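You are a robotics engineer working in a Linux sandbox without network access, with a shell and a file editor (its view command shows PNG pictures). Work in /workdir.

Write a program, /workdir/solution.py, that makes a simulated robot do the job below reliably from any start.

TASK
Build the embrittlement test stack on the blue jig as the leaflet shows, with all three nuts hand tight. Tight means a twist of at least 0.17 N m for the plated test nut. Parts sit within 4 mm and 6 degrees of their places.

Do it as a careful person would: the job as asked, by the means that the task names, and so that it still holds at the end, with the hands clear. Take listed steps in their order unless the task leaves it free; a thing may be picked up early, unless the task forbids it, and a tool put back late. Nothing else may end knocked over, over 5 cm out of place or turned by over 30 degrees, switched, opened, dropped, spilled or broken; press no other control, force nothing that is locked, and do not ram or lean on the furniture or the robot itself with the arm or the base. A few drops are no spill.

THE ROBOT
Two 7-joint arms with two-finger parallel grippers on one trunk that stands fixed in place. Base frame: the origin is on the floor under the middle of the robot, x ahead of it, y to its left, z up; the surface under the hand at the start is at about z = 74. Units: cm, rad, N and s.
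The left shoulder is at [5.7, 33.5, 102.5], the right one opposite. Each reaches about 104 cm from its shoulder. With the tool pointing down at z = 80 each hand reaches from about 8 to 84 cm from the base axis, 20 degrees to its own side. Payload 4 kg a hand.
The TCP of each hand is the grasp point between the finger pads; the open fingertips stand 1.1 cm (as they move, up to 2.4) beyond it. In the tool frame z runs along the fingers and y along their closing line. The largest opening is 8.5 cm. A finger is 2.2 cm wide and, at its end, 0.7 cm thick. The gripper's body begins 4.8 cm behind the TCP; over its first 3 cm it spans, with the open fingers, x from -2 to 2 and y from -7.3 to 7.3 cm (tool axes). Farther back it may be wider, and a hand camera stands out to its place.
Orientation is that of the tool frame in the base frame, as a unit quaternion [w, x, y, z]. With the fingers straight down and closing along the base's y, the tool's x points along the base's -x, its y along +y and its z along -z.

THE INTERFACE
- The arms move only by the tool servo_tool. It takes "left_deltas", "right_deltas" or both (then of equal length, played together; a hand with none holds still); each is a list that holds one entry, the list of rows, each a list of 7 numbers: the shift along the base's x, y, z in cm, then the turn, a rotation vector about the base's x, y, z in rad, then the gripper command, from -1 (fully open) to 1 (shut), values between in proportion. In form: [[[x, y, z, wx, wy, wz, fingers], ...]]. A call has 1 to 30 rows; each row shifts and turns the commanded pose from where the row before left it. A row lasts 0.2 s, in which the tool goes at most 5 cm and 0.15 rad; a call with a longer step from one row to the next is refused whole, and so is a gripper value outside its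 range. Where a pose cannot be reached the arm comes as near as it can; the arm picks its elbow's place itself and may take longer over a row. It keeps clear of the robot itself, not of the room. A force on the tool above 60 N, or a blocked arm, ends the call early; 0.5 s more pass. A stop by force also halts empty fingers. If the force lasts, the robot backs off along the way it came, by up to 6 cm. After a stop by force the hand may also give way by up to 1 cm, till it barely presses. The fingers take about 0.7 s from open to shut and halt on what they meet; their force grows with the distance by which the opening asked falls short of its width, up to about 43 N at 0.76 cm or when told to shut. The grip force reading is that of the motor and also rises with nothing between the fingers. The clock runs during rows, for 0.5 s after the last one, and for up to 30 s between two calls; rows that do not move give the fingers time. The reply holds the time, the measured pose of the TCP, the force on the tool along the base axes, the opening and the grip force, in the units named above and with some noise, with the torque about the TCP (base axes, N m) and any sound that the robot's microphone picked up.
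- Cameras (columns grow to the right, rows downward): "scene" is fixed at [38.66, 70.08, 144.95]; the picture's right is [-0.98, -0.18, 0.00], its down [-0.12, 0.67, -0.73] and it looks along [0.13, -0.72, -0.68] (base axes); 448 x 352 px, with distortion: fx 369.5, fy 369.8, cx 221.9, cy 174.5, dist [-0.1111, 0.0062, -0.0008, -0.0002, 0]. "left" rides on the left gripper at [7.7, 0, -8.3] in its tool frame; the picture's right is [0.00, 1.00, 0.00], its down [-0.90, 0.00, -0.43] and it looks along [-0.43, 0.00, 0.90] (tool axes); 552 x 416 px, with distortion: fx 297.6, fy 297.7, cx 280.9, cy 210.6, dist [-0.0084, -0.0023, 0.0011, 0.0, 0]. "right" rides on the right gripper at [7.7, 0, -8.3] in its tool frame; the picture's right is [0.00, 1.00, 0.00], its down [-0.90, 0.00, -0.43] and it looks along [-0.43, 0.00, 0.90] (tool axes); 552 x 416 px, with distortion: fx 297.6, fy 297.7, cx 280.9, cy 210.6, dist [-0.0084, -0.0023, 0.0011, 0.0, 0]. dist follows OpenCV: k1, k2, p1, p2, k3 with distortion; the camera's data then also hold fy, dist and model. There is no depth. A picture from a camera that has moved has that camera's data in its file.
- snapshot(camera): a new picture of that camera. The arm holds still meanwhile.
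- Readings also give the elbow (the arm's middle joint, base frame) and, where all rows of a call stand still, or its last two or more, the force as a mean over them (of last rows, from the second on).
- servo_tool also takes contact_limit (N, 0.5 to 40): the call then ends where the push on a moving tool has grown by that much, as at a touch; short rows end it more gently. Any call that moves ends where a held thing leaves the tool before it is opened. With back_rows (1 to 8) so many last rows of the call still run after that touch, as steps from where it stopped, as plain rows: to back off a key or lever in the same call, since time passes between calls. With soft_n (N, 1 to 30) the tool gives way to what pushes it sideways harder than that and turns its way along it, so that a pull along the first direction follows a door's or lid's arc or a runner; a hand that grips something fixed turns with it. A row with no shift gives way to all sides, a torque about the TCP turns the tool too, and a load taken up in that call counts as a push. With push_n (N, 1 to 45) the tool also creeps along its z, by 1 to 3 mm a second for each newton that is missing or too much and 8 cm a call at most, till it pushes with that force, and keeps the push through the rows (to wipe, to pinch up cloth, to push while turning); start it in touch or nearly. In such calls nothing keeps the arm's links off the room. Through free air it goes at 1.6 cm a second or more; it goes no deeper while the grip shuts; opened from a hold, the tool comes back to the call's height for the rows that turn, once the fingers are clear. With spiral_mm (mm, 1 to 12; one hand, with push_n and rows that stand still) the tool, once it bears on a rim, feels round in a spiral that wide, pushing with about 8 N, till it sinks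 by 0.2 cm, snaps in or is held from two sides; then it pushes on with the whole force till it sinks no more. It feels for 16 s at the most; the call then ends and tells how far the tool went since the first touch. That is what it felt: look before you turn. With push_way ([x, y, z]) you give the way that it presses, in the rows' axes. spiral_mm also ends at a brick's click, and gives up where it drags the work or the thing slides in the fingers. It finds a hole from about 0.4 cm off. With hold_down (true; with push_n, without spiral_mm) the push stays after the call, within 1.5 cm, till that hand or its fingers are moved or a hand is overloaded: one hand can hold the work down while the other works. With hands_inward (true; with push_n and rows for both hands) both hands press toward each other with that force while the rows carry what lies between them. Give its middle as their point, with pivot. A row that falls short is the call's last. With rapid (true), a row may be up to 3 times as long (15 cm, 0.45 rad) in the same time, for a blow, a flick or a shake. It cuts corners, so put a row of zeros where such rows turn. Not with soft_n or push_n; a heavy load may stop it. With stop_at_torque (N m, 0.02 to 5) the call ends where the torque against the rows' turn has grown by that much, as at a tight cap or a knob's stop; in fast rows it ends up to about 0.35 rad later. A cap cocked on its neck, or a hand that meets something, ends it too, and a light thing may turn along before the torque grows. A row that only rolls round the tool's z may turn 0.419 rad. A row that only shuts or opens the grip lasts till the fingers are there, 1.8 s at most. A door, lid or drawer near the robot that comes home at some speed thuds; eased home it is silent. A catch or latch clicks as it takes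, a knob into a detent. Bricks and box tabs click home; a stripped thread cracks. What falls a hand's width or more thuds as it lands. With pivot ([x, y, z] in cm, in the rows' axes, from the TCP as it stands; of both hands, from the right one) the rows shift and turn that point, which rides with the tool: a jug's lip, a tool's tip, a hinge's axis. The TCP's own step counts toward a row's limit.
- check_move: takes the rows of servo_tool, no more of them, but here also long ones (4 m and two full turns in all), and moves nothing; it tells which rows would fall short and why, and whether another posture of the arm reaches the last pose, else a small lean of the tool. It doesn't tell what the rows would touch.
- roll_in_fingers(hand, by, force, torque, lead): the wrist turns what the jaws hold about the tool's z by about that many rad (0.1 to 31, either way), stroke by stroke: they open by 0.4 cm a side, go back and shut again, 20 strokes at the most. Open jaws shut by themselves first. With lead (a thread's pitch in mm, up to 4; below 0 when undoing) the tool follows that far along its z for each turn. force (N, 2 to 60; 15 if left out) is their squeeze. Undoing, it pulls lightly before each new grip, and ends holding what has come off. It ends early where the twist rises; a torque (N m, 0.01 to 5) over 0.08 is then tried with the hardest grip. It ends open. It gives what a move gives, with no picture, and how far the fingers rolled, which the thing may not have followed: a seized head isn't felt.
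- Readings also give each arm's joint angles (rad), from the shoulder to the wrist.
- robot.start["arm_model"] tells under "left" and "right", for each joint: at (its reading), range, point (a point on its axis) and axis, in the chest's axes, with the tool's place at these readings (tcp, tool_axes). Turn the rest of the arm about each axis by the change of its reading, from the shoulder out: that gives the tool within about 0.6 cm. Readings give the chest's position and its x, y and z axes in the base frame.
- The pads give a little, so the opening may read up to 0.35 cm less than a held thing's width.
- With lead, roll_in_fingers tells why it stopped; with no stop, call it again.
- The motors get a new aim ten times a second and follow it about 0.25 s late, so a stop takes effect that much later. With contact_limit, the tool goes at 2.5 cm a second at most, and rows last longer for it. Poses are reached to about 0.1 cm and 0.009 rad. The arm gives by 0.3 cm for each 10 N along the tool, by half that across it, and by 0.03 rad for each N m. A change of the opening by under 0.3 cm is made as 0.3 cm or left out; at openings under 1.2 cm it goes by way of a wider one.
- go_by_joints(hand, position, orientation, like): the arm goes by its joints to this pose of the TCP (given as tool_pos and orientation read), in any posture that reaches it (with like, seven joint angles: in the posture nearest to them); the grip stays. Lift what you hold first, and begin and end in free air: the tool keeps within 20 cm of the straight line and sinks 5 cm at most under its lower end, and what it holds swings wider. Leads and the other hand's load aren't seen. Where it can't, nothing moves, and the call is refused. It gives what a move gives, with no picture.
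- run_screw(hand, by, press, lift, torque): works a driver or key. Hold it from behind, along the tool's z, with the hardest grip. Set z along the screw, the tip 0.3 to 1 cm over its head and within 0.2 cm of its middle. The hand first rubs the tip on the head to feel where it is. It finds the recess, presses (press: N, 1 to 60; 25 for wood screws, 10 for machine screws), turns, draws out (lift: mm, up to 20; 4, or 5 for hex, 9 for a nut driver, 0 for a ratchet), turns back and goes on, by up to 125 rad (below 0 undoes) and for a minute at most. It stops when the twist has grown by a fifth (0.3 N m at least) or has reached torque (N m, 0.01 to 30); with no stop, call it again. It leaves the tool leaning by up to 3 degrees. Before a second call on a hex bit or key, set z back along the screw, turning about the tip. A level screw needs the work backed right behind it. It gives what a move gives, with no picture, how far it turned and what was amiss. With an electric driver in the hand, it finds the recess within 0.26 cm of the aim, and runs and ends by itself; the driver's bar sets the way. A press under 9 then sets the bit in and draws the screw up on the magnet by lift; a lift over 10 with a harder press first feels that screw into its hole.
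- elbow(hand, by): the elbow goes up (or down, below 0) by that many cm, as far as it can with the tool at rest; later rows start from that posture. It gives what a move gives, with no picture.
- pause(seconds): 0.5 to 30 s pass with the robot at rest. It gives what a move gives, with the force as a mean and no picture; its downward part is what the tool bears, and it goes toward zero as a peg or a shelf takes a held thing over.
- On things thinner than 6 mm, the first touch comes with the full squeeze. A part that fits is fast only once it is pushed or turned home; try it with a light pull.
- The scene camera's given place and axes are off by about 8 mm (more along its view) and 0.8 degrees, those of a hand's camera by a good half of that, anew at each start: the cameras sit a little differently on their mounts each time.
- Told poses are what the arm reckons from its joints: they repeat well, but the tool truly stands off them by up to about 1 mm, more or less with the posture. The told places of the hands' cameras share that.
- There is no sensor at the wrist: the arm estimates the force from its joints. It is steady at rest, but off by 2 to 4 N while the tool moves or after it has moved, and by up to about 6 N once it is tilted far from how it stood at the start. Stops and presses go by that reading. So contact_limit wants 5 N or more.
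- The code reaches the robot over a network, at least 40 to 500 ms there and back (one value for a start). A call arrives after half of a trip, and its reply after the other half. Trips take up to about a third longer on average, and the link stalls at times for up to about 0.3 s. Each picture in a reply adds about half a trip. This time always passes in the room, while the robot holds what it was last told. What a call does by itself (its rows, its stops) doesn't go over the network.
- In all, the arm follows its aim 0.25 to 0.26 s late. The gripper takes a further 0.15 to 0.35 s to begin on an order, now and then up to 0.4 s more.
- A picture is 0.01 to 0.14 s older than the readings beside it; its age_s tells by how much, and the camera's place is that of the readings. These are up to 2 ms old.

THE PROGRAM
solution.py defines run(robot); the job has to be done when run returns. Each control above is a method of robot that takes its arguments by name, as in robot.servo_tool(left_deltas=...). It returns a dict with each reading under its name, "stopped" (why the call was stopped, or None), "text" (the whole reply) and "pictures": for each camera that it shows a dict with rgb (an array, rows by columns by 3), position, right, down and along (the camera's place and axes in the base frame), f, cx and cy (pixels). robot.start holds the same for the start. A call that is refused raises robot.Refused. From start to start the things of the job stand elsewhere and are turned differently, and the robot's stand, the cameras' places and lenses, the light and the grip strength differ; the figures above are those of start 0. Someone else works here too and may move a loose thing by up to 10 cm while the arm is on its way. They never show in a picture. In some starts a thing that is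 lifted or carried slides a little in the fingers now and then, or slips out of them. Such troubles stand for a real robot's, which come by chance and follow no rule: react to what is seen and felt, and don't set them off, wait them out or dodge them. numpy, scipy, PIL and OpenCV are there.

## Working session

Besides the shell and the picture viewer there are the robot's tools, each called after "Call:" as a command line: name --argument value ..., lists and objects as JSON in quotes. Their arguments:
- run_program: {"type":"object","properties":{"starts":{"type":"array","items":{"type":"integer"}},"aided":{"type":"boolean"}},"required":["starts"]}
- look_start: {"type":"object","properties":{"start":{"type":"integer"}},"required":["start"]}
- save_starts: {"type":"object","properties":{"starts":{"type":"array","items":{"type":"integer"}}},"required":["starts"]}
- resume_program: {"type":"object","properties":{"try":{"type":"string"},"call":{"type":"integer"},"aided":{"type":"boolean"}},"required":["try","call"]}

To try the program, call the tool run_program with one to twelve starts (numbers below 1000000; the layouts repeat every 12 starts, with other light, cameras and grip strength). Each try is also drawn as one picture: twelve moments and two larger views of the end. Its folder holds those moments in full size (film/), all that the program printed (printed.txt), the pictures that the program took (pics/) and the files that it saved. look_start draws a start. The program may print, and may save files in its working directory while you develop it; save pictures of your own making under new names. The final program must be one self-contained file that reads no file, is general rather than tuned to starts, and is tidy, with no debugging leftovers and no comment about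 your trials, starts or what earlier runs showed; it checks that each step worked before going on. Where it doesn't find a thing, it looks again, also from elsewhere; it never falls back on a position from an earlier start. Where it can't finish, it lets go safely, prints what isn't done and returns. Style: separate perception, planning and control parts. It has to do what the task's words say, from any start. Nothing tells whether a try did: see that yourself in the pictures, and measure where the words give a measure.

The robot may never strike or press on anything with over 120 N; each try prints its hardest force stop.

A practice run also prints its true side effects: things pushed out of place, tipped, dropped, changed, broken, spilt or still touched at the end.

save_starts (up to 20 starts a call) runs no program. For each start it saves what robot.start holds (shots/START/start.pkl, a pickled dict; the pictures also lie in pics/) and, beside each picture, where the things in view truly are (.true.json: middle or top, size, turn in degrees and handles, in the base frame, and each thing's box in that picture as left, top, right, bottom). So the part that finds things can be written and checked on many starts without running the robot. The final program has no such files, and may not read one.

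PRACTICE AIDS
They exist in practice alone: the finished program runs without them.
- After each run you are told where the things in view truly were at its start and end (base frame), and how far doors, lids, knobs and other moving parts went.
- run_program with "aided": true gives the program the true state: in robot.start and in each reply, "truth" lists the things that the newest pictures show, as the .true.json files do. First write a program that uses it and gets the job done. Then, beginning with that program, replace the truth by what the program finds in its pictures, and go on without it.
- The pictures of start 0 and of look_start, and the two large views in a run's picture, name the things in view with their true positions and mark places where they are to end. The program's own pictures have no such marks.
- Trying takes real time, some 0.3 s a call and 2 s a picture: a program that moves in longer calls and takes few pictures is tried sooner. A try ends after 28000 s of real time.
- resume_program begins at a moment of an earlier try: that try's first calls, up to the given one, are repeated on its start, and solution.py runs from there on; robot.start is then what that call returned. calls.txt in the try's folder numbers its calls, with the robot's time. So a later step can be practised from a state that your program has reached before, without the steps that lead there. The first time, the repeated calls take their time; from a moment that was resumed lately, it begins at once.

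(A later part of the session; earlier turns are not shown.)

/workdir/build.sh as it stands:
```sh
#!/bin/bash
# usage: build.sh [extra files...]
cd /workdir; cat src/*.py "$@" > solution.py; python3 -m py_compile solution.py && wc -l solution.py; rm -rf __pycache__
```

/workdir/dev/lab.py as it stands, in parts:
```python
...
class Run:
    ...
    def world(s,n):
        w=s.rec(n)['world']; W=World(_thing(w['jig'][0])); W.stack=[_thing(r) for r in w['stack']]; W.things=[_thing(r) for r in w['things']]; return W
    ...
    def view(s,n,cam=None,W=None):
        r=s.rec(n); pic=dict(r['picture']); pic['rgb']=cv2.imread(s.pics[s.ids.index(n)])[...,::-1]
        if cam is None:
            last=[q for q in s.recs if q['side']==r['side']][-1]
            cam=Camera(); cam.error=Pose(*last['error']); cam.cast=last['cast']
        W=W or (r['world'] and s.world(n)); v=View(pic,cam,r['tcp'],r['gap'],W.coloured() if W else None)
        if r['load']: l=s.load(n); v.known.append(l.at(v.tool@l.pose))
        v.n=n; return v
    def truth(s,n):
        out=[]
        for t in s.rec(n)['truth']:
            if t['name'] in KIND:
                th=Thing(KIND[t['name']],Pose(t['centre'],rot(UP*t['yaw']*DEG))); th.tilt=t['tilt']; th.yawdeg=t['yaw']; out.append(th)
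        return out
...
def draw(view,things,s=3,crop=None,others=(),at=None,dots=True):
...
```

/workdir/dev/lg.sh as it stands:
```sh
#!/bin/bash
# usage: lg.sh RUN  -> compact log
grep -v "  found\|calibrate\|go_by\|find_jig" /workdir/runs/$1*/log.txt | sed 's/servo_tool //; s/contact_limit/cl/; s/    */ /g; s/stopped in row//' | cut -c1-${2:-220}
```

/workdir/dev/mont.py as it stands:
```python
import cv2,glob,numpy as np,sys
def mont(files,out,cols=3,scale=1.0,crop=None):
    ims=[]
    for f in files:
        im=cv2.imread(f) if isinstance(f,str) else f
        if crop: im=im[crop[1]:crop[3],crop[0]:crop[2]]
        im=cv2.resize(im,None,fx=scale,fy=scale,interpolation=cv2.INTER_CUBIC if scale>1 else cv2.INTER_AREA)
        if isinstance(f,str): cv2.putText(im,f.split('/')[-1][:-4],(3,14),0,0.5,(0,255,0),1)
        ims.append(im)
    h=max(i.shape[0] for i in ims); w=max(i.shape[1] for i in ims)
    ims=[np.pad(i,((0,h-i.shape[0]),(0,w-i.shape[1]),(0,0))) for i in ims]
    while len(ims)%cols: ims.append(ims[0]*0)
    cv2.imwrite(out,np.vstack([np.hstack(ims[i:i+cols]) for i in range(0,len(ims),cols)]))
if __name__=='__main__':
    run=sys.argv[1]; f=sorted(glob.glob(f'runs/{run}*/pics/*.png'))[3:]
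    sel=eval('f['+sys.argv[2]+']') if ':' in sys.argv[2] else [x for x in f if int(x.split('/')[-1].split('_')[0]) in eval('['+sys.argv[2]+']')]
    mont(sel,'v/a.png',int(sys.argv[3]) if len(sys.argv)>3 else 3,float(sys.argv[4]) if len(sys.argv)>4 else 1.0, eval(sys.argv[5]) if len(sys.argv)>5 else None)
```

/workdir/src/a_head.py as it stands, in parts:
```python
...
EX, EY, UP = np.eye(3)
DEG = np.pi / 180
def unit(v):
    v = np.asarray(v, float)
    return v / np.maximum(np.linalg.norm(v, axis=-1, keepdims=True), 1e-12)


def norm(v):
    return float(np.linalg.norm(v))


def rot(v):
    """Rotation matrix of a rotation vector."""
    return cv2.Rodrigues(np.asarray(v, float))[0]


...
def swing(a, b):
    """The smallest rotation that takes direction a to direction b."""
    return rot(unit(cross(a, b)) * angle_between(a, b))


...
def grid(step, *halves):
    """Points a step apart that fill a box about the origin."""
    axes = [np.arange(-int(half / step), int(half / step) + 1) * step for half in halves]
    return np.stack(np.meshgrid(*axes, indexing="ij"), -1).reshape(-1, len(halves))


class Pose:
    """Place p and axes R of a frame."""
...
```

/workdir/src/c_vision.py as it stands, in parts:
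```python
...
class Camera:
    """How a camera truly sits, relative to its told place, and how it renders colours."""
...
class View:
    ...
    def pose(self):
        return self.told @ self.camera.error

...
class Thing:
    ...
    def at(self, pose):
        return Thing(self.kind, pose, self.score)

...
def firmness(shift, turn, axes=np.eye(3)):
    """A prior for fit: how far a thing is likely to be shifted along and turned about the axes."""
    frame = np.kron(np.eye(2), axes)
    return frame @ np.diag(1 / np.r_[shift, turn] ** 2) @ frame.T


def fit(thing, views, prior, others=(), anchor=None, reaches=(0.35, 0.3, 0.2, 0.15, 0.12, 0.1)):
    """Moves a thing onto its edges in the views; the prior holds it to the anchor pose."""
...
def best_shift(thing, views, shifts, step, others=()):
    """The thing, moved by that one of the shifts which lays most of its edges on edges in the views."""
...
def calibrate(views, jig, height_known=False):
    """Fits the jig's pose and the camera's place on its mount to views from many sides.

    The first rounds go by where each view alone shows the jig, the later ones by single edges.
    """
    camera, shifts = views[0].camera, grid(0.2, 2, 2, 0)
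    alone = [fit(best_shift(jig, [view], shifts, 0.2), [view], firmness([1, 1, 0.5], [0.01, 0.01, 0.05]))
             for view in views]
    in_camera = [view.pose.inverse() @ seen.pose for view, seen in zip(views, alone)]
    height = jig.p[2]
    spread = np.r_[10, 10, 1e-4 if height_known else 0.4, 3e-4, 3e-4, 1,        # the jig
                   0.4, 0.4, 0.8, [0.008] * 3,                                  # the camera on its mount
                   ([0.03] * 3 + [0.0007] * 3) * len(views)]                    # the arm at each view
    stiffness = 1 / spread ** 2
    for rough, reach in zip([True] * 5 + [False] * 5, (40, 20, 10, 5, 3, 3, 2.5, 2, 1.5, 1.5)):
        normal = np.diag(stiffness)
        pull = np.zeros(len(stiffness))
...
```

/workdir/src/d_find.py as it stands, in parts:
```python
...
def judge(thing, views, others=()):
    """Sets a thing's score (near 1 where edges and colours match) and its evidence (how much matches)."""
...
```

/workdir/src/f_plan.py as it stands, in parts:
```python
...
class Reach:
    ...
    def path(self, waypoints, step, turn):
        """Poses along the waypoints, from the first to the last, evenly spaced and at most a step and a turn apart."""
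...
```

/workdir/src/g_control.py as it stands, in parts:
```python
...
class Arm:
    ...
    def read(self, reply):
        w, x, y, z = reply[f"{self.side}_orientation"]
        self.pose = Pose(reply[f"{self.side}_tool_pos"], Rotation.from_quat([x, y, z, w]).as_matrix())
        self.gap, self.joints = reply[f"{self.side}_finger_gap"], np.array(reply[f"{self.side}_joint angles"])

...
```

```bash
cd /workdir && for s in 14 15 17 19 22 12; do echo == $s; cat runs/013_start$s/printed.txt | cut -c1-200; grep calibrate runs/013_start$s/log.txt | cut -c1-220; done; ls runs/013_start14; cat dev/lab.py dev/recal.py dev/t12.py
```

```text
== 14
Done: the bolts
Done: the lower plate
Trying anew: the sleeve does not sit as it should
Done: the sleeves
Done: the upper plate
Trying anew: the washer slipped out of the right hand
Done: the washers
Trying anew: the nut slipped out of the right hand
Done: the nuts
calls 427 sim 1352.7 real 2791 cpu 127 MB 535
[15   32   34] calibrate 5 jig[54.49 -0.04 76.13] t0 y-90 s1.32 e0.0 err[-0.01 -0.04 -0.17] tilt 0 yaw -90.0 cam [ 0.03 -0.81 -0.55] [ 0.18 -0.5  -0.16] cast -0.04
[17   37   39] calibrate 5 jig[54.49 -0.04 76.29] t0 y-90 s1.32 e0.0 err[-0.01 -0.04 -0.01] tilt 0 yaw -90.0 cam [ 0.03 -0.76 -0.69] [ 0.14 -0.51 -0.16] cast -0.04
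[40   80   85] calibrate 5 jig[54.45  0.03 76.17] t0 y-91 s1.32 e0.0 err[-0.05  0.03 -0.13] tilt 0 yaw -90.0 cam [-0.72  0.19 -0.25] [-0.3   0.04  0.01] cast 0.03
[42   85   92] calibrate 5 jig[54.45  0.03 76.33] t0 y-91 s1.32 e0.0 err[-0.05  0.03  0.03] tilt 0 yaw -90.0 cam [-0.72  0.25 -0.39] [-0.3   0.04  0.01] cast 0.03
== 15
Trying anew: the bolt slipped out of the left hand
Trying anew: the bolt slipped out of the left hand
Trying anew: the bolt is not to be seen where it was
Trying anew: the fingers met something beside the bolt
Trying anew: the fingers met something beside the bolt
Trying anew: the fingers met something beside the bolt
Trying anew: the bolt slipped out of the left hand
Trying anew: the bolt slipped out of the left hand
Done: the bolts
Done: the lower plate
Done: the sleeves
Done: the upper plate
Done: the washers
Done: the nuts
calls 559 sim 1612.3 real 2936 cpu 188 MB 527
[15   44   41] calibrate 5 jig[54.46 -0.   76.15] t0 y-90 s1.26 e0.0 err[-0.04 -0.   -0.15] tilt 0 yaw -90.0 cam [0.46 0.04 0.15] [ 0.12 -0.11 -0.13] cast 0.01
[17   49   48] calibrate 5 jig[54.46 -0.   76.29] t0 y-90 s1.26 e0.0 err[-0.04 -0.   -0.01] tilt 0 yaw -90.0 cam [0.46 0.1  0.03] [ 0.11 -0.11 -0.12] cast 0.01
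[40   89   90] calibrate 5 jig[54.46 -0.01 76.09] t0 y-90 s1.26 e0.0 err[-0.04 -0.01 -0.21] tilt 0 yaw -90.0 cam [ 0.04  0.39 -0.08] [0.25 0.11 0.04] cast 0.11
[42   94   95] calibrate 5 jig[54.46 -0.01 76.28] t0 y-90 s1.26 e0.0 err[-0.04 -0.01 -0.02] tilt 0 yaw -90.0 cam [ 0.04  0.47 -0.25] [0.24 0.11 0.04] cast 0.11
== 17
Trying anew: the bolt slipped out of the left hand
Done: the bolts
Done: the lower plate
Trying anew: the sleeve is not to be seen where it was
Done: the sleeves
Done: the upper plate
Done: the washers
Done: the nuts
calls 440 sim 1342.0 real 2757 cpu 97 MB 530
[15   31   33] calibrate 5 jig[59.5   4.92 76.05] t0 y-90 s1.27 e0.0 err[ 0.   -0.08 -0.25] tilt 0 yaw -90.0 cam [ 0.34 -0.2  -0.3 ] [ 0.41  0.21 -0.03] cast -0.14
[17   37   38] calibrate 5 jig[59.5   4.92 76.29] t0 y-90 s1.27 e0.0 err[-0.   -0.08 -0.01] tilt 0 yaw -90.0 cam [ 0.34 -0.1  -0.52] [ 0.41  0.21 -0.03] cast -0.14
[40   81   84] calibrate 5 jig[59.51  4.95 76.21] t0 y-90 s1.27 e0.0 err[ 0.01 -0.05 -0.09] tilt 0 yaw -90.0 cam [ 0.34 -0.58 -0.64] [ 0.18  0.37 -0.08] cast -0.15
[42   86   89] calibrate 5 jig[59.51  4.95 76.28] t0 y-90 s1.27 e0.0 err[ 0.01 -0.05 -0.02] tilt 0 yaw -90.0 cam [ 0.35 -0.55 -0.7 ] [ 0.18  0.36 -0.07] cast -0.15
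== 19
Done: the bolts
Done: the lower plate
Done: the sleeves
Done: the upper plate
Done: the washers
Trying anew: the nut is not to be seen where it was
Done: the nuts
calls 410 sim 1285.7 real 2552 cpu 106 MB 551
[15   44   43] calibrate 5 jig[59.47  9.93 75.51] t0 y-90 s1.36 e0.0 err[-0.03 -0.07 -0.79] tilt 0 yaw -90.0 cam [-0.21  0.17  0.08] [ 0.16 -0.05 -0.02] cast -0.16
[17   49   49] calibrate 5 jig[59.47  9.93 76.27] t0 y-90 s1.36 e0.0 err[-0.03 -0.07 -0.03] tilt 0 yaw -90.0 cam [-0.21  0.47 -0.6 ] [ 0.12 -0.05 -0.01] cast -0.16
[40   92   91] calibrate 5 jig[59.47  9.97 76.33] t0 y-90 s1.36 e0.0 err[-0.03 -0.03  0.03] tilt 0 yaw -90.0 cam [-0.13 -0.49 -0.5 ] [-0.11  0.   -0.07] cast -0.11
[42   97   95] calibrate 5 jig[59.48  9.98 76.29] t0 y-90 s1.36 e0.0 err[-0.02 -0.02 -0.01] tilt 0 yaw -90.0 cam [-0.14 -0.51 -0.46] [-0.11  0.01 -0.08] cast -0.11
== 22
Trying anew: the bolt slipped out of the left hand
Done: the bolts
Done: the lower plate
Done: the sleeves
Done: the upper plate
Done: the washers
Trying anew: the nut slipped out of the right hand
Done: the nuts
calls 445 sim 1304.6 real 2551 cpu 105 MB 524
[15   31   33] calibrate 5 jig[59.44 -5.01 76.07] t0 y-90 s1.35 e0.0 err[-0.06 -0.01 -0.23] tilt 0 yaw -90.0 cam [ 0.47  0.04 -0.06] [ 0.22 -0.13 -0.06] cast -0.10
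[17   36   38] calibrate 5 jig[59.43 -5.   76.26] t0 y-90 s1.35 e0.0 err[-0.07 -0.   -0.04] tilt 0 yaw -90.0 cam [ 0.45  0.09 -0.22] [ 0.16 -0.08 -0.06] cast -0.10
[41   77   81] calibrate 5 jig[59.43 -4.92 76.25] t0 y-90 s1.35 e0.0 err[-0.07  0.08 -0.05] tilt 0 yaw -90.0 cam [0.1  0.25 0.48] [0.12 0.48 0.14] cast -0.08
[43   82   85] calibrate 5 jig[59.43 -4.93 76.3 ] t0 y-90 s1.35 e0.0 err[-0.07  0.07 -0.  ] tilt 0 yaw -90.0 cam [0.1  0.28 0.44] [0.14 0.48 0.15] cast -0.08
== 12
Trying anew: the left arm was stopped: stopped in row 13 (left hand): the arm was blocked (upper arm on something outside); the commanded pose is now the measured one
Trying anew: the bolt is not to be seen where it was
Trying anew: the bolt does not sit as it should
Trying anew: the right arm fell short
Trying anew: the bolt is not to be seen where it was
Trying anew: the bolt is not to be seen where it was
Trying anew: the bolt does not sit as it should
Trying anew: the bolt does not sit as it should
Not done: the bolts, the lower plate, the sleeves, the upper plate, the washers, the nuts (no bolt is to be found within reach)
calls 787 sim 2676.6 real 4044 cpu 1267 MB 559
[15   35   36] calibrate 5 jig[59.56 -4.93 76.03] t0 y-90 s1.30 e0.0 err[ 0.06  0.07 -0.27] tilt 0 yaw -90.0 cam [-0.18 -0.09 -0.07] [ 0.04  0.15 -0.03] cast -0.14
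[17   40   41] calibrate 5 jig[59.53 -4.93 76.4 ] t0 y-90 s1.30 e0.0 err[0.03 0.07 0.1 ] tilt 0 yaw -90.0 cam [-0.2   0.01 -0.39] [-0.04  0.22 -0.03] cast -0.14
[41   85   86] calibrate 5 jig[59.47 -4.68 76.31] t0 y-90 s1.30 e0.0 err[-0.03  0.32  0.01] tilt 0 yaw -90.0 cam [-0.18  0.43  0.49] [-0.48 -0.02  0.14] cast -0.26
[43   91   91] calibrate 5 jig[59.47 -4.67 76.25] t0 y-90 s1.30 e0.0 err[-0.03  0.33 -0.05] tilt 0 yaw -90.0 cam [-0.19  0.44  0.52] [-0.41  0.03  0.15] cast -0.27
calls.txt
film
film.png
log.txt
pics
printed.txt
solution.py
views.pkl
import pickle,sys,glob,os
import numpy as np, cv2
np.set_printoptions(precision=2,suppress=True,linewidth=200)
sys.path.insert(0,'/workdir/dev')
from mont import mont
for f in sorted(glob.glob('/workdir/src/*.py')): exec(compile(open(f).read(),f,'exec'))
KIND={'plated test bolt':'bolt','spacer sleeve':'sleeve','plated test nut':'nut','hardened washer':'washer','hardened plate':'plate','bolt jig':'jig'}
def _thing(r):
    t=Thing(r[0],Pose(r[1],r[2]),r[3]); t.evidence=r[4]; return t
class Run:
    def __init__(s,name):
        s.dir=glob.glob(f'/workdir/runs/{name}*')[0] if not os.path.isdir(f'/workdir/runs/{name}') else f'/workdir/runs/{name}'
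        s.recs=[]; f=open(s.dir+'/views.pkl','rb')
        try:
            while 1: s.recs.append(pickle.load(f))
        except Exception: pass
        s.pics=sorted(glob.glob(s.dir+'/pics/*.png'),key=lambda p:int(os.path.basename(p).split('_')[0]))[3:]
        s.pics=s.pics[len(s.pics)-len(s.recs):] if len(s.pics)>len(s.recs) else s.pics
        snaps=[int(l.split()[0]) for l in open(s.dir+'/calls.txt') if 'snapshot' in l] if os.path.exists(s.dir+'/calls.txt') else []
        s.ids=[r['n'] if 'n' in r else snaps[i] for i,r in enumerate(s.recs)]
    def rec(s,n): return s.recs[s.ids.index(n)]
    def world(s,n):
        w=s.rec(n)['world']; W=World(_thing(w['jig'][0])); W.stack=[_thing(r) for r in w['stack']]; W.things=[_thing(r) for r in w['things']]; return W
    def load(s,n):
        l=s.rec(n)['load']; return l and Thing(l[0],Pose(l[1],l[2]))
    def view(s,n,cam=None,W=None):
        r=s.rec(n); pic=dict(r['picture']); pic['rgb']=cv2.imread(s.pics[s.ids.index(n)])[...,::-1]
        if cam is None:
            last=[q for q in s.recs if q['side']==r['side']][-1]
            cam=Camera(); cam.error=Pose(*last['error']); cam.cast=last['cast']
        W=W or (r['world'] and s.world(n)); v=View(pic,cam,r['tcp'],r['gap'],W.coloured() if W else None)
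        if r['load']: l=s.load(n); v.known.append(l.at(v.tool@l.pose))
        v.n=n; return v
    def truth(s,n):
        out=[]
        for t in s.rec(n)['truth']:
            if t['name'] in KIND:
                th=Thing(KIND[t['name']],Pose(t['centre'],rot(UP*t['yaw']*DEG))); th.tilt=t['tilt']; th.yawdeg=t['yaw']; out.append(th)
        return out
def th(t): return '%s%s t%.0f y%.0f s%.2f e%.1f'%(t.kind,t.p,angle_between(t.pose.axis,UP)/DEG,t.pose.yaw/DEG,t.score,t.evidence)
def draw(view,things,s=3,crop=None,others=(),at=None,dots=True):
    im=cv2.resize(view.rgb[...,::-1],None,fx=s,fy=s,interpolation=cv2.INTER_CUBIC)
    for i,t in enumerate(things if dots else []):
        tr=Trace(view,t,[o for o in others if o is not t])
        for u in tr.uv: cv2.circle(im,tuple(int(round(x*16)) for x in (u+.5)*s-.5),14,[(0,0,255),(0,255,0),(255,0,255),(0,255,255)][i%4],-1,cv2.LINE_AA,4)
    if crop:
        c=np.clip((view.project(things[0].p if at is None else at)).astype(int),crop,view.size-crop)*s; w=crop*s
        im=im[c[1]-w:c[1]+w,c[0]-w:c[0]+w]
    return im
from lab import *
def recal(R):
    J=R.world(R.ids[1]).jig; cams={}
    for sl in (slice(1,6),slice(11,16)):
        cam=Camera(); vs=[R.view(n,cam) for n in R.ids[sl]]
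        for v in vs: v.known=None
        j=calibrate(vs,J); j=calibrate(vs,j.at(Pose(np.r_[j.p[:2],76.3],j.pose.R)),True); cams[R.rec(R.ids[sl][0])['side']]=cam; cam.jig=j
    return cams
from lab import *
ims=[]
for name in sorted(os.path.basename(p) for p in glob.glob('/workdir/runs/01[12]_*')):
    R=Run(name); T=[t for t in R.truth(R.ids[3]) if t.kind=='jig'][0]
    J=R.world(R.ids[1]).jig; out=name
    for sl in (slice(1,6),slice(11,16)):
        cam=Camera(); vs=[R.view(n,cam) for n in R.ids[sl]]
        for v in vs: v.known=None
        j=calibrate(vs,J); out+=' | %s'%(j.p-T.p)
        j=calibrate(vs,j.at(Pose(np.r_[j.p[:2],76.3],j.pose.R)),True); out+=' %s y%.2f s%.2f cz%.2f'%((j.p-T.p)[:2],j.pose.yaw/DEG+90,j.score,cam.error.p[2])
    print(out)
    if name[-2:] in('12','17'): ims+=[draw(v,[j],3,70,at=j.pose([5,0,1])) for v in vs[1:4]]
mont(ims,'/workdir/v/a.png',3)
```

```bash
cd /workdir && cat > dev/t19.py <<'E'
from lab import *
R=Run('013_start12'); print(R.ids[:22])
T=[t for t in R.truth(R.ids[3]) if t.kind=='jig'][0]
J=R.world(R.ids[11]).jig
cam=Camera(); vs=[R.view(n,cam) for n in R.ids[11:16]]
for v in vs: v.known=None
ims=[draw(v,[T],2,130) for v in vs]
shifts=grid(0.2,2,2,0)
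for v in vs:
    a=best_shift(J,[v],shifts,0.2); b=judge(fit(a,[v],firmness([1,1,.5],[.01,.01,.05])),[v]); print(a.p-T.p,b.p-T.p,b.score)
j=calibrate(vs,J); print(j.p-T.p,cam.error.p,[round(judge(j,[v]).score,2) for v in vs])
ims+=[draw(v,[j],2,130) for v in vs]
mont(ims,'/workdir/v/a.png',5)
E
cd dev && python3 t19.py
```

```text
[4, 6, 8, 10, 12, 15, 20, 22, 24, 26, 28, 32, 34, 36, 38, 41, 46, 48, 50, 52, 54, 57]
[-0.77  0.47  0.1 ] [-0.85  0.55  0.29] 1.0298911439784448
[0.23 1.27 0.1 ] [0.16 1.38 0.27] 0.8078326982569927
[ 0.63 -0.53  0.1 ] [ 0.72 -0.53  0.15] 1.0606961570317452
[-0.17 -0.33  0.1 ] [-0.19 -0.41  0.1 ] 0.8204507523885323
[-0.57  0.87  0.1 ] [-0.55  0.84 -0.13] 0.9107723312694307
[-0.03  0.32  0.01] [-0.18  0.43  0.49] [np.float64(1.01), np.float64(0.77), np.float64(0.93), np.float64(0.78), np.float64(0.73)]
```

View /workdir/v/a.png

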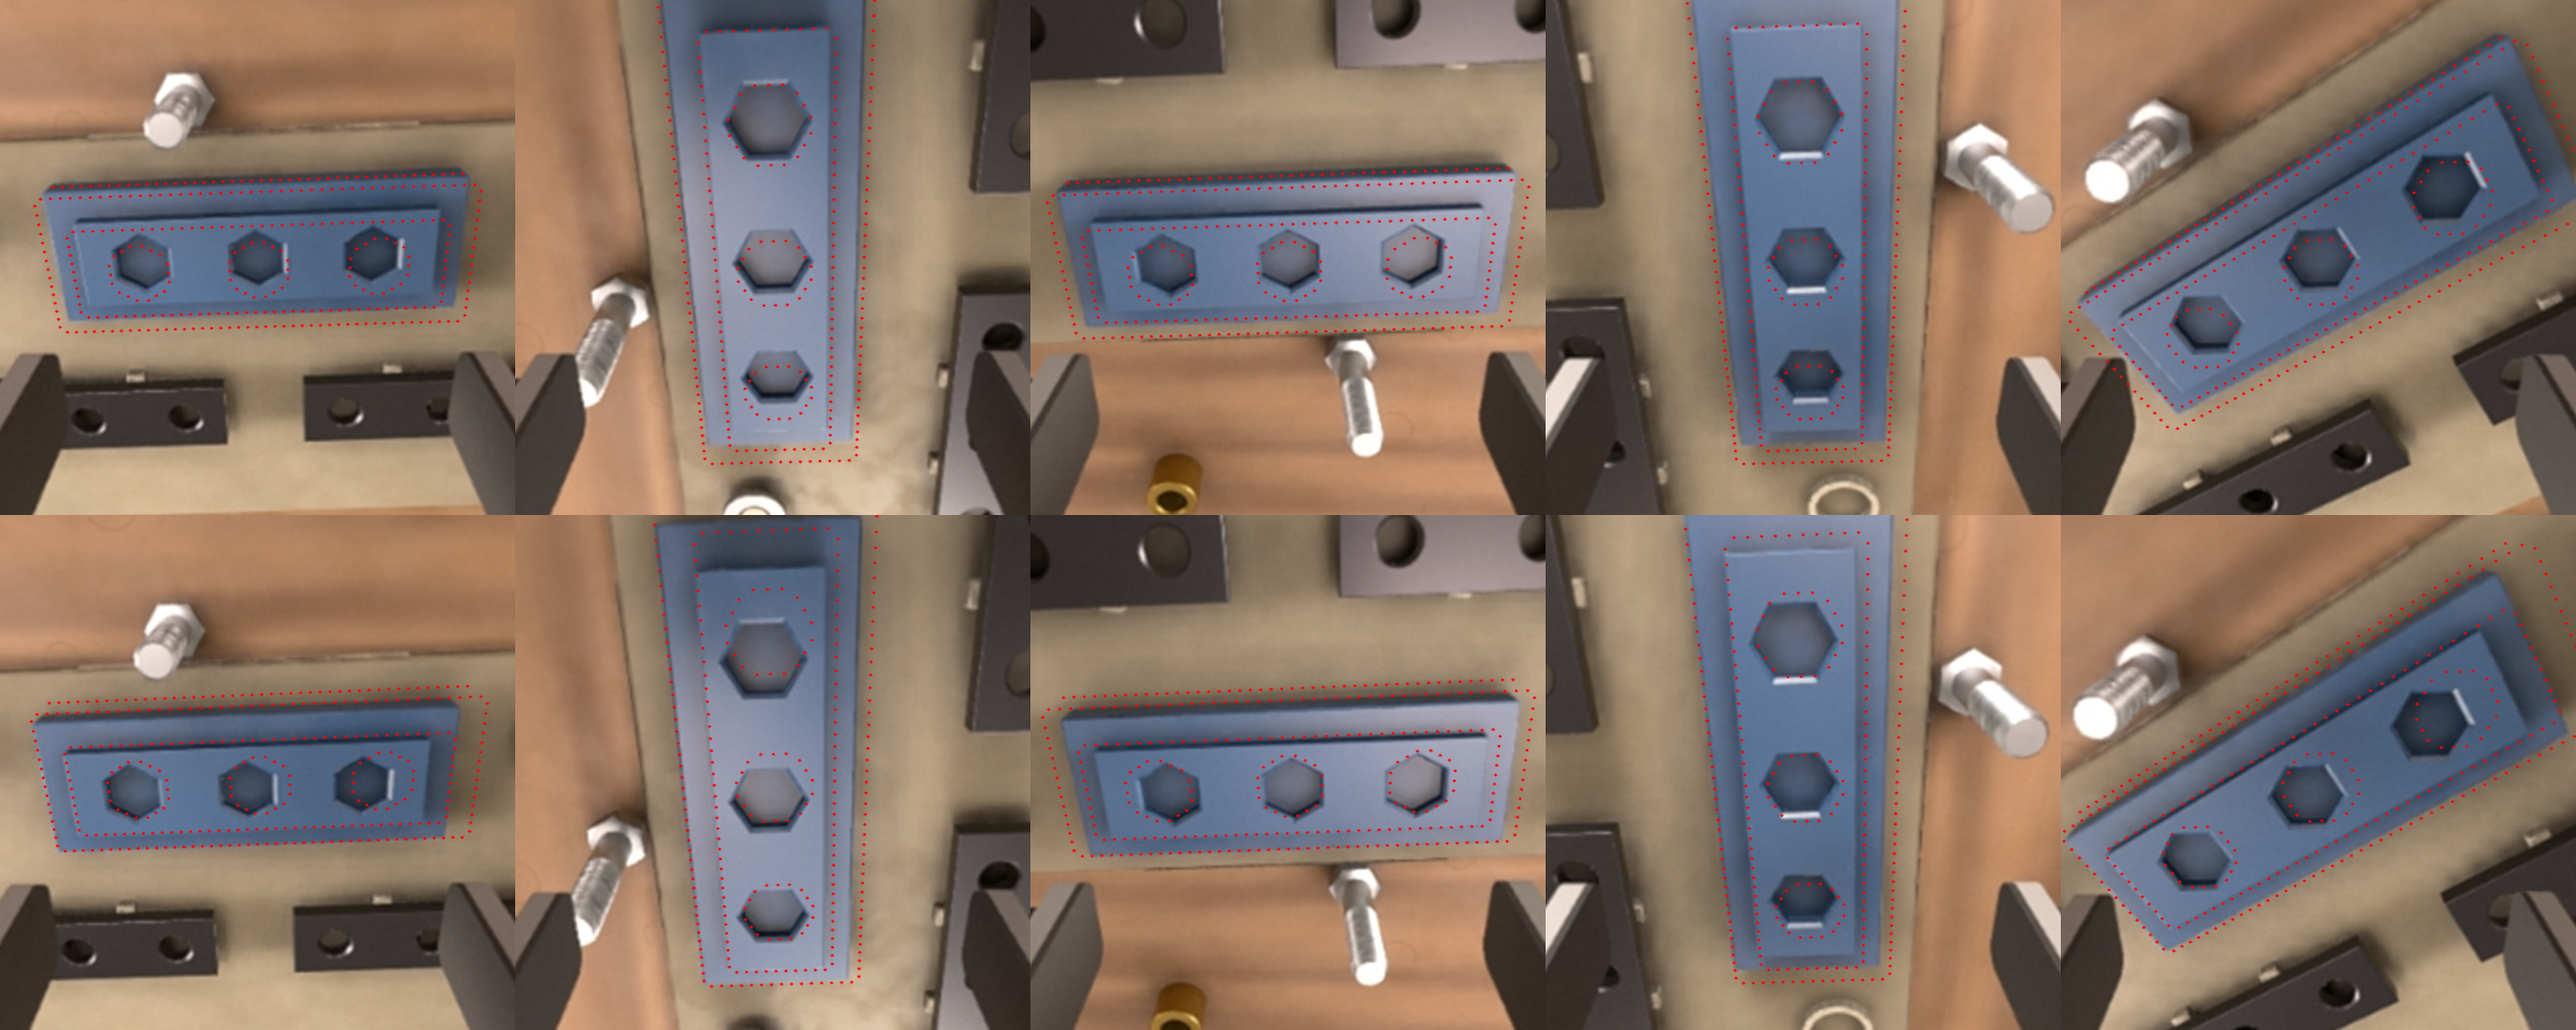

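```bash
cd /workdir && python3 - <<'E'
import re
p='src/c_vision.py'; s=open(p).read()
old=s[s.index("    camera, shifts = views[0].camera, grid(0.2, 2, 2, 0)"):s.index("    in_camera = ")]
new='''    camera, alone = views[0].camera, []
    for view in views:
        seen, sight = jig, swing(UP, unit(view.pose.p - jig.p))
        for step, side, depth in ((0.3, 2.8, 1.0), (0.12, 0.4, 0.4)):
            seen = best_shift(seen, [view], grid(step, side, side, depth) * [1, 1, 3] @ sight.T, step)
            seen = fit(seen, [view], firmness([1, 1, 1], [0.01, 0.01, 0.05]))
        alone.append(seen)
'''
s=s.replace(old,new)
open(p,'w').write(s)
E
cat > dev/t20.py <<'E'
from lab import *
import time
rng=np.random.default_rng(int(sys.argv[1]) if len(sys.argv)>1 else 0)
for name in sorted(os.path.basename(p) for p in glob.glob('/workdir/runs/01[123]_*')):
    R=Run(name); T=[t for t in R.truth(R.ids[3]) if t.kind=='jig'][0]
    J=R.world(R.ids[1]).jig; out=name
    for sl in (slice(1,6),slice(11,16)):
        res=[]
        for k in range(4):
            cam=Camera(); vs=[R.view(n,cam) for n in R.ids[sl]]
            for v in vs: v.known=None
            J0=J
            if k:
                err=Pose(rng.normal(size=3)*[.45,.45,.9],rot(rng.normal(size=3)*0.45*DEG))
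                for v in vs: v.told=v.told@true@err
                J0=T.at(Pose(T.p+rng.normal(size=3)*[.5,.5,.5],rot(UP*(-90+rng.normal()*.7)*DEG)))
            t0=time.time(); j=calibrate(vs,J0); dt=time.time()-t0
            j=calibrate(vs,j.at(Pose(np.r_[j.p[:2],76.3],j.pose.R)),True)
            if not k: true=cam.error
            res.append('%.2f/%.2f'%(norm((j.p-T.p)[:2]),min(judge(j,[v]).score for v in vs)))
        out+=' | '+' '.join(res)
    print(out,'%.1fs'%dt,flush=True)
E
cd dev && timeout 560 python3 t20.py
```

```text
011_start4 | 0.12/1.30 0.12/1.30 0.12/1.30 0.12/1.31 | 0.03/1.34 0.03/1.34 0.03/1.33 0.03/1.33 0.7s
012_start12 | 0.09/1.23 0.09/1.24 0.09/1.25 0.09/1.22 | 0.04/1.31 0.04/1.31 0.04/1.31 0.04/1.31 1.0s
012_start13 | 0.07/1.25 0.07/1.25 0.07/1.25 0.07/1.25 | 0.10/1.31 0.10/1.30 0.10/1.30 0.10/1.30 0.6s
012_start15 | 0.04/1.20 0.04/1.19 0.04/1.20 0.04/1.20 | 0.03/1.32 0.03/1.32 0.03/1.32 0.03/1.32 0.6s
012_start17 | 0.09/1.30 0.09/1.30 0.09/1.30 0.09/1.30 | 0.04/1.29 0.04/1.29 0.04/1.29 0.04/1.29 0.9s
012_start21 | 0.03/1.32 0.03/1.32 0.03/1.32 0.03/1.32 | 0.06/1.30 0.06/1.30 0.06/1.30 0.06/1.30 0.5s
012_start22 | 0.07/1.19 0.07/1.19 0.07/1.20 0.07/1.20 | 0.09/1.16 0.09/1.17 0.09/1.16 0.09/1.17 0.5s
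013_start12 | 0.08/1.24 0.08/1.25 0.08/1.22 0.08/1.24 | 0.04/1.31 0.04/1.32 0.04/1.31 0.04/1.31 0.6s
013_start14 | 0.04/1.20 0.05/1.19 0.06/1.21 0.04/1.19 | 0.06/1.31 0.06/1.32 0.06/1.32 0.06/1.32 0.5s
013_start15 | 0.04/1.20 0.04/1.20 0.04/1.18 0.04/1.19 | 0.04/1.31 0.04/1.30 0.04/1.31 0.04/1.32 0.7s
013_start17 | 0.08/1.28 0.08/1.29 0.09/1.28 0.09/1.27 | 0.05/1.28 0.05/1.28 0.05/1.28 0.05/1.28 0.6s
013_start19 | 0.08/1.29 0.08/1.28 0.08/1.27 0.07/1.30 | 0.03/1.27 0.03/1.27 0.03/1.27 0.04/1.27 0.5s
013_start22 | 0.07/1.20 0.07/1.20 0.07/1.20 0.07/1.19 | 0.10/1.19 0.10/1.19 0.10/1.19 0.10/1.19 0.8s
```

```bash
cd /workdir && dev/lg.sh 013_start12 250 | head -70; sed -n 138,148p runs/013_start12/calls.txt | cut -c1-300
```

```text
[17 40 41] {'cl': 7.0} [59.62, -2.19, 80.11] gap 0.0 F [-1.0, 0.4, -0.8]  9 (left hand): TOUCH 
[28 56 59] sweep left (33, (30, 90, 30, 60, 120)) [20, 22, 24, 26, 28]
[43 91 91] {'cl': 7.0} [59.54, -1.96, 79.96] gap 0.0 F [0.5, -1.5, 1.8]  10 (right hand): TOUCH 
[54  108  113] sweep right (33, (30, 90, 30, 60, 120)) [46, 48, 50, 52, 54]
[54  108  342] hull 11612
[59  148  377] find_fallen bolt [57, 59] ['bolt[50.16 26.11 77.78] t0 y43 s1.08 e9.5', 'bolt[57.84 32.3  75.02] t94 y118 s0.97 e10.5', 'bolt[52.45 -8.06 77.78] t0 y59 s0.68 e3.0']
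[59  148  377] examine [50.14 26.16 77.79] ('bolt',) [57, 59] ['bolt[50.16 26.11 77.78] t0 y43 s1.08 e9.5 err[-0.04  0.11  0.08] tilt 0 yaw 162.0']
[60  148  379] grasp left bolt[50.16 26.11 77.78] t0 y43 s1.08 e9.5 tcp [50.16 26.11 81.56] lean 0 spin 37 open 3.4 w 1.6 slack 27.3 seat
[64  159  389] {'cl': 8.0} [50.18, 26.16, 81.57] gap 3.35 F [0.7, 1.1, -0.7]  
[66  163  393] picked gap 1.57 load [ 0.03 -0. 3.81] err[-0.04  0.12  0.05] tilt 0 yaw 162.0
[69  167  399] in_hand 69 d [-0.06  0.01 -0.  ] rot [0.01 0.66 1.39] s1.06 err[0.12 0.12 0.  ] tilt 1 yaw 149.0
[69  167  399] present seat [59.49  0.7  80.52] lean 0
[69  167  399] shift [ 0.05 -0.14  0.  ] err[0.06 0.06 0.02] tilt 0 yaw -90.0
[71  172  406] {'cl': 8.0} [59.52, 0.57, 84.39] gap 1.57 F [0.1, 0.8, -0.5]  7 (left hand): TOUCH 
[71  172  406] insert True off [ 0.1  -0.09  0.06] err[-0.01  0.2 0.02] tilt 0 yaw 151.0
[75  176  413] in_seat [75] ('d', array([ 0.04, -0.1 ,  0.08]), 's1.20') err[-0.01  0.2 0.02] tilt 0 yaw 151.0
[79  184  425] find_fallen bolt [77, 79] ['bolt[57.77 32.35 75.05] t93 y176 s1.00 e10.7', 'bolt[52.45 -8.06 77.78] t0 y59 s0.68 e3.0']
[79  184  425] examine [57.84 32.3  75.02] ('bolt',) [77, 79] ['bolt[57.77 32.35 75.05] t93 y176 s1.00 e10.7 err[-0.03  0.15  0.05] tilt 94 yaw -63.0']
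[80  184  428] grasp left bolt[57.77 32.35 75.05] t93 y176 s1.00 e10.7 tcp [58.3  30.18 77.18] lean 40 spin 146 open 2.3 w 1.6 slack 13.1 DETOUR
[84  194  437] {'cl': 8.0} [58.27, 30.09, 77.14] gap 2.27 F [1.1, 0.8, -2.3]  
[86  198  459] picked gap 1.59 load [-0.42  0. 3.14] err[-0.08  0.25  0.02] tilt 94 yaw -76.0
[90  206  474] in_hand 90 d [ 0.14  0. -0.2 ] rot [0.02 3.05 2.56] s1.21 err[0.14 0.06 0.13] tilt 96 yaw 108.0
[90  206  474] present table [41.51 -7.84 75.16] lean 36
[92  210  479] {'cl': 7.0} [39.44, -7.87, 77.45] gap 1.59 F [0.0, 0.1, -0.5]  7 (left hand): TOUCH 
[94  213  481] set_down True
[100  228  498] find_fallen bolt [98, 100] ['bolt[41.44 -7.34 75.19] t89 y8 s0.75 e6.2', 'bolt[52.45 -8.06 77.78] t0 y59 s0.68 e3.0']
[100  228  498] examine [41.51 -7.84 75.16] ('bolt',) [98, 100] ['bolt[41.44 -7.34 75.19] t89 y8 s0.75 e6.2 err[0.04 0.26 0.19] tilt 94 yaw 179.0']
[103  242  514] grasp left bolt[41.44 -7.34 75.19] t89 y8 s0.75 e6.2 tcp [42.92 -7.32 76.93] lean 29 spin 39 open 3.4 w 1.6 slack 7.5 DETOUR
[107  251  520] {'cl': 8.0} [42.94, -7.36, 76.92] gap 3.35 F [0.9, 2.6, -0.7]  
[109  254  525] picked gap 1.57 load [ 0.42 -0. 2.21] err[0.11 0.1  0.23] tilt 94 yaw -175.0
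[112  261  539] in_hand 112 d [-0.11  0.04  0.35] rot [-13.38 7.35  -6.75] s1.00 err[ 0.37 -0.16  0.05] tilt 8 yaw -31.0
[115  268  546] in_hand 115 d [-0. -0.02 -0.  ] rot [-41.3 -1.42 -17.54] s0.97 err[ 0.12  0.07 -0.25] tilt 91 yaw -164.0
[115  268  546] present table [ 41.52 -10.84  75.2 ] lean 26
[117  272  551] {'cl': 7.0} [42.98, -9.26, 76.86] gap 1.57 F [0.4, 2.9, -0.3]  
[119  275  554] set_down True
[125  293  576] find_fallen bolt [123, 125] ['bolt[ 41.82 -10.94  75.54] t82 y7 s0.80 e7.1', 'bolt[52.45 -8.06 77.78] t0 y59 s0.68 e3.0']
[125  293  576] examine [ 41.52 -10.84  75.2 ] ('bolt',) [123, 125] ['bolt[ 41.82 -10.94  75.54] t82 y7 s0.80 e7.1 err[0.12 0.46 0.54] tilt 94 yaw 179.0']
[128  306  586] grasp left bolt[ 41.82 -10.94  75.54] t82 y7 s0.80 e7.1 tcp [ 41.28 -10.97  76.92] lean 32 spin 43 open 3.4 w 1.6 slack 5.9 DETOUR
[132  315  592] {'cl': 8.0} [41.32, -11.03, 77.0] gap 3.35 F [0.3, 2.9, 0.2]  
[134  318  597] picked gap 1.57 load [-1.27  0. 0.93] err[0.21 0.11 0.53] tilt 94 yaw 170.0
[137  325  611] in_hand 137 d [-0.06  0.08  0.38] rot [ 0.43 12.33 -0.17] s1.10 err[0.13 0.04 0.16] tilt 12 yaw -29.0
[140  332  618] in_hand 140 d [-0.41 -0.05  0.4 ] rot [-38.69  -5.7  -24.41] s1.06 err[ 0.29  0.08 -0.37] tilt 93 yaw 165.0
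[143  338  626] in_hand 143 d [ 0.04 -0.02 -0.  ] rot [-37.2 1.63 -25.89] s1.11 err[ 0.56 -0.31  0.21] tilt 7 yaw -28.0
[143  338  626] present table [ 41.52 -10.84  77.77] lean 55
[145  349  642] {} [41.69, -8.57, 80.29] gap 1.57 F [0.1, 0.9, -0.9]  13 (left hand): the arm was blocked (upper arm on something outside) 
[145  349  642] MISHAP set_down the left arm was stopped:  13 (left hand): the arm was blocked (upper arm on something outside); the commanded pose is now the measured one
[145  349  642] recover
[149  361  660] in_hand 149 d [-0. 0.06  0.  ] rot [-24.87 0.86 -14.93] s1.03 err[ 0.54 -0.17  0.27] tilt 6 yaw -28.0
[149  361  660] present table [ 41.52 -10.84  77.77] lean 56
[151  365  664] {'cl': 7.0} [40.25, -8.97, 77.68] gap 1.57 F [-1.1, 0.3, -2.0]  
[153  369  667] set_down True
[159  384  691] find_fallen bolt [157, 159] ['bolt[53.56 -5.77 75.94] t98 y80 s0.77 e5.6', 'bolt[ 40.84 -10.25  77.77] t0 y15 s0.65 e3.0']
[159  384  691] examine [ 41.52 -10.84  77.77] ('bolt', 25) [157, 159] ['bolt[53.56 -5.77 75.94] t98 y80 s0.77 e5.6 err[ 1.16  2.33 -1.76] tilt 0 yaw 179.0', 'bolt[ 40.84 -10.25  77.77] t0 y15 s0.65 e3.0 err[-0.06 -0.05  0.07] tilt 0 yaw -56.0']
[164  407  721] find_fallen bolt [161, 164] ['bolt[ 41.14 -10.49  77.78] t0 y7 s0.71 e4.4', 'bolt[ 54.23 -18.53  75.52] t90 y132 s0.70 e5.2', 'bolt[51.9  -8.48 77.96] t1 y55 s0.70 e4.2', 'bolt[ 54.03 -11.67  75.67] t93 y-67 s0.68 e5.0']
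[164  407  721] examine [ 41.52 -10.84  77.77] ('bolt', 31) [161, 164] ['bolt[ 54.03 -11.67  75.67] t93 y-67 s0.68 e5.0 err[ 1.63 -3.57 -2.03] tilt 0 yaw 179.0', 'bolt[51.9  -8.48 77.96] t1 y55 s0.70 e4.2 err[-0.5  -0.38  0.26] tilt 0 yaw 179.0', 'bo
[169  433  759] find_fallen bolt [167, 169] ['bolt[ 41. -10.23  78.15] t2 y4 s0.80 e5.6', 'bolt[ 53.91 -25.74  76.19] t88 y85 s0.72 e5.4', 'bolt[ 53.81 -18.49  76.33] t91 y-51 s0.68 e4.9', 'bolt[51.67 -7.93 77.77] t0 y-2 s0.64 e3.3', 'bolt[ 55.82 -35
[169  433  759] examine [ 41.52 -10.84  77.77] ('bolt', 38) [167, 169] ['bolt[ 41. -10.23  78.15] t2 y4 s0.80 e5.6 err[ 0.1  -0.03  0.45] tilt 0 yaw -56.0', 'bolt[ 53.81 -18.49  76.33] t91 y-51 s0.68 e4.9 err[  1.41 -10.39  -1.37] tilt 0 yaw 179.0', 
[173  458  791] find_fallen bolt [171, 173] ['bolt[51.12 -8.22 77.77] t0 y58 s0.74 e3.9', 'bolt[ 40.68 -10.08  77.81] t2 y3 s0.74 e4.2', 'bolt[ 53.91 -25.74  76.19] t88 y85 s0.72 e5.4', 'bolt[ 53.81 -18.49  76.33] t91 y-51 s0.68 e4.9', 'bolt[ 55.82 -
[173  458  791] examine [ 41. -10.23  78.15] ('bolt',) [171, 173] ['bolt[ 40.68 -10.08  77.81] t2 y3 s0.74 e4.2 err[-0.22  0.12  0.11] tilt 0 yaw -56.0']
[174  458  796] grasp right bolt[ 40.68 -10.08  77.81] t2 y3 s0.74 e4.2 tcp [ 40.82 -10.15  81.58] lean 2 spin 44 open 3.4 w 1.6 slack 29.6 seat
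[176  470  799] MISHAP pick the bolt is not to be seen where it was
[176  470  799] recover
[181  477  815] find_fallen bolt [179, 181] ['bolt[ 53.91 -25.74  76.19] t88 y85 s0.72 e5.4', 'bolt[ 40.67 -10.33  77.88] t1 y62 s0.70 e3.8', 'bolt[51.69 -8.47 77.91] t2 y1 s0.69 e4.2', 'bolt[ 55.82 -35.04  76.04] t85 y2 s0.61 e3.2']
[181  477  815] examine [ 40.68 -10.08  77.81] ('bolt', 25) [179, 181] ['bolt[ 40.67 -10.33  77.88] t1 y62 s0.70 e3.8 err[-0.23 -0.13  0.18] tilt 0 yaw -56.0', 'bolt[51.69 -8.47 77.91] t2 y1 s0.69 e4.2 err[-0.71 -0.37  0.21] tilt 0 yaw 179.0', 'bolt[
[185  494  840] find_fallen bolt [183, 185] ['bolt[ 41.1  -10.04  77.85] t1 y4 s0.78 e5.3', 'bolt[51.75 -8.01 78.08] t2 y59 s0.78 e5.3', 'bolt[ 53.91 -25.74  76.19] t88 y85 s0.72 e5.4', 'bolt[ 55.82 -35.04  76.04] t85 y2 s0.61 e3.2']
[185  494  840] examine [ 40.68 -10.08  77.81] ('bolt', 31) [183, 185] ['bolt[ 41.1  -10.04  77.85] t1 y4 s0.78 e5.3 err[0.2  0.16 0.15] tilt 0 yaw -56.0', 'bolt[51.75 -8.01 78.08] t2 y59 s0.78 e5.3 err[-0.65  0.09  0.38] tilt 0 yaw 179.0', 'bolt[ 53
[190  516  871] find_fallen bolt [188, 190] ['bolt[ 40.9  -10.53  78.1 ] t1 y4 s0.88 e7.3', 'bolt[51.86 -8.54 77.78] t0 y52 s0.82 e6.7', 'bolt[ 53.91 -25.74  76.19] t88 y85 s0.72 e5.4', 'bolt[53.79  4.02 76.02] t95 y-87 s0.69 e5.2']
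[190  516  871] examine [ 40.68 -10.08  77.81] ('bolt', 38) [188, 190] ['bolt[51.86 -8.54 77.78] t0 y52 s0.82 e6.7 err[-0.54 -0.44  0.08] tilt 0 yaw 179.0', 'bolt[ 40.9  -10.53  78.1 ] t1 y4 s0.88 e7.3 err[ 0. -0.33  0.4 ] tilt 0 yaw -56.0', 'bolt[ 5
[194  537  896] find_fallen bolt [192, 194] ['bolt[53.76 -5.63 75.45] t95 y145 s0.86 e4.7', 'bolt[ 53.91 -25.74  76.19] t88 y85 s0.72 e5.4', 'bolt[53.79  4.02 76.02] t95 y-87 s0.69 e5.2', 'bolt[ 40.74 -10.21  77.77] t0 y22 s0.60 e2.3']
[194  537  896] examine [ 40.9  -10.53  78.1 ] ('bolt',) [192, 194] ['bolt[ 40.74 -10.21  77.77] t0 y22 s0.60 e2.3 err[-0.16 -0.01  0.07] tilt 0 yaw -56.0']
138 326.1 s check_move
139 331.6 s servo_tool
140 331.9 s snapshot
141 332.3 s check_move
142 338.0 s servo_tool
143 338.2 s snapshot
144 345.2 s servo_tool
145 349.2 s servo_tool
146 349.4 s check_move
147 356.1 s servo_tool
148 360.7 s servo_tool
```

View /workdir/runs/013_start15/film.png

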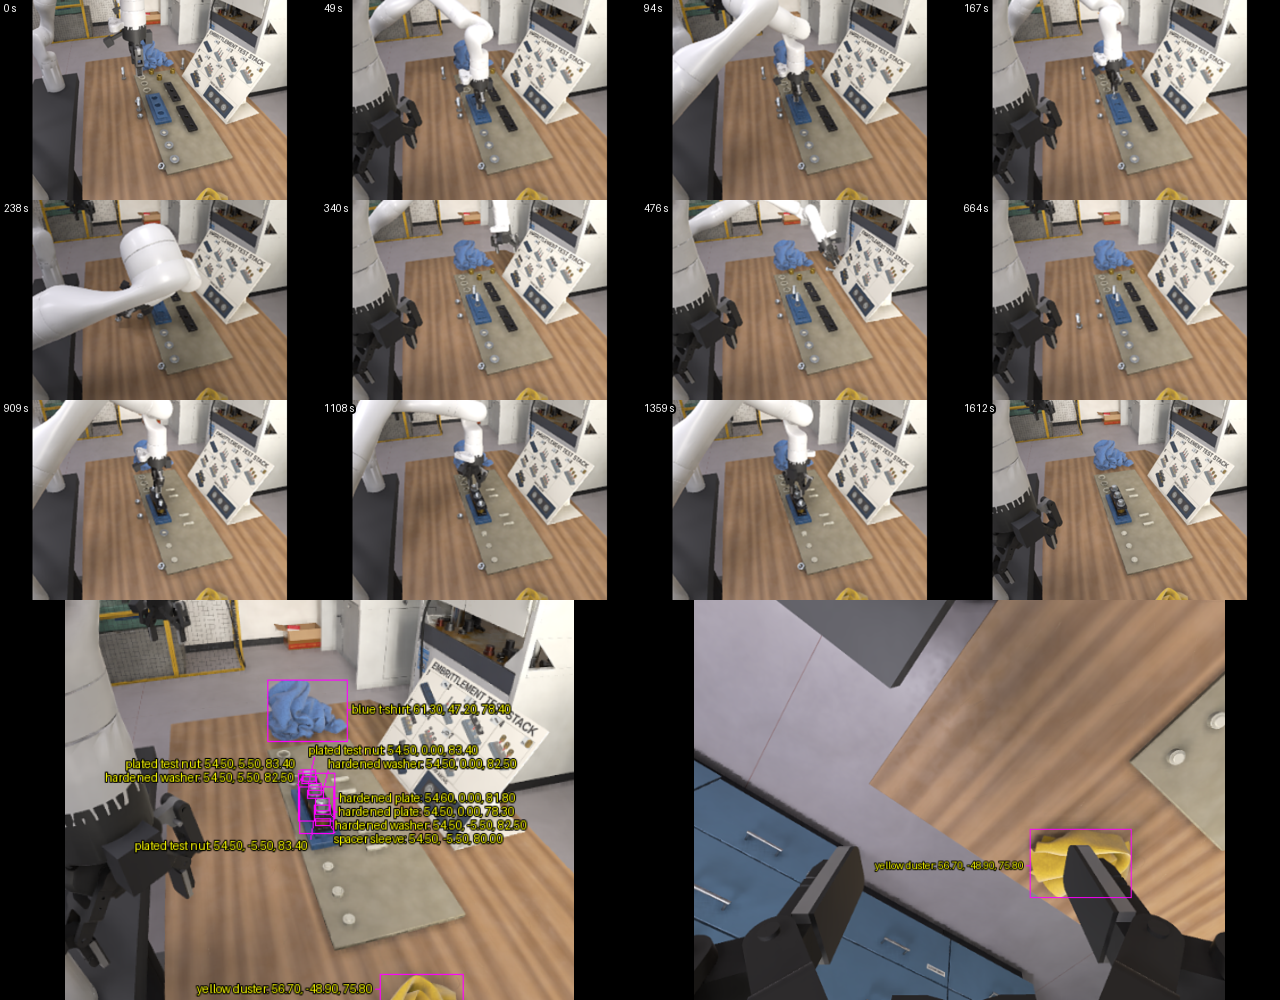

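```bash
cd /workdir && cat > dev/e7.py <<'E'

def run(robot):
    np.set_printoptions(precision=2,suppress=True,linewidth=200)
    s=robot.start
    def show(tag,r): print(tag,r['left_tool_pos'],r['left_orientation'],'elbow',r['left_elbow'],r['left_joint angles'],r.get('stopped'))
    show('start',s)
    print({k:(np.round(v,2).tolist() if k!='x' else v) for k,v in s['arm_model']['left'].items()} if 'arm_model' in s else list(s))
    cv2.imwrite('scene_a.png',robot.snapshot(camera='scene')['pictures']['scene']['rgb'][...,::-1])
    r=robot.elbow(hand='left',by=25); show('elbow',r); print(r['text'][:400])
    cv2.imwrite('scene_b.png',robot.snapshot(camera='scene')['pictures']['scene']['rgb'][...,::-1])
    r=robot.elbow(hand='left',by=25); show('elbow',r); print(r['text'][:400])
    r=robot.servo_tool(left_deltas=[[[0,0,3,0,0,0,1]]*4]); show('up',r)
E
./build.sh dev/e7.py
```

```text
1951 solution.py
```

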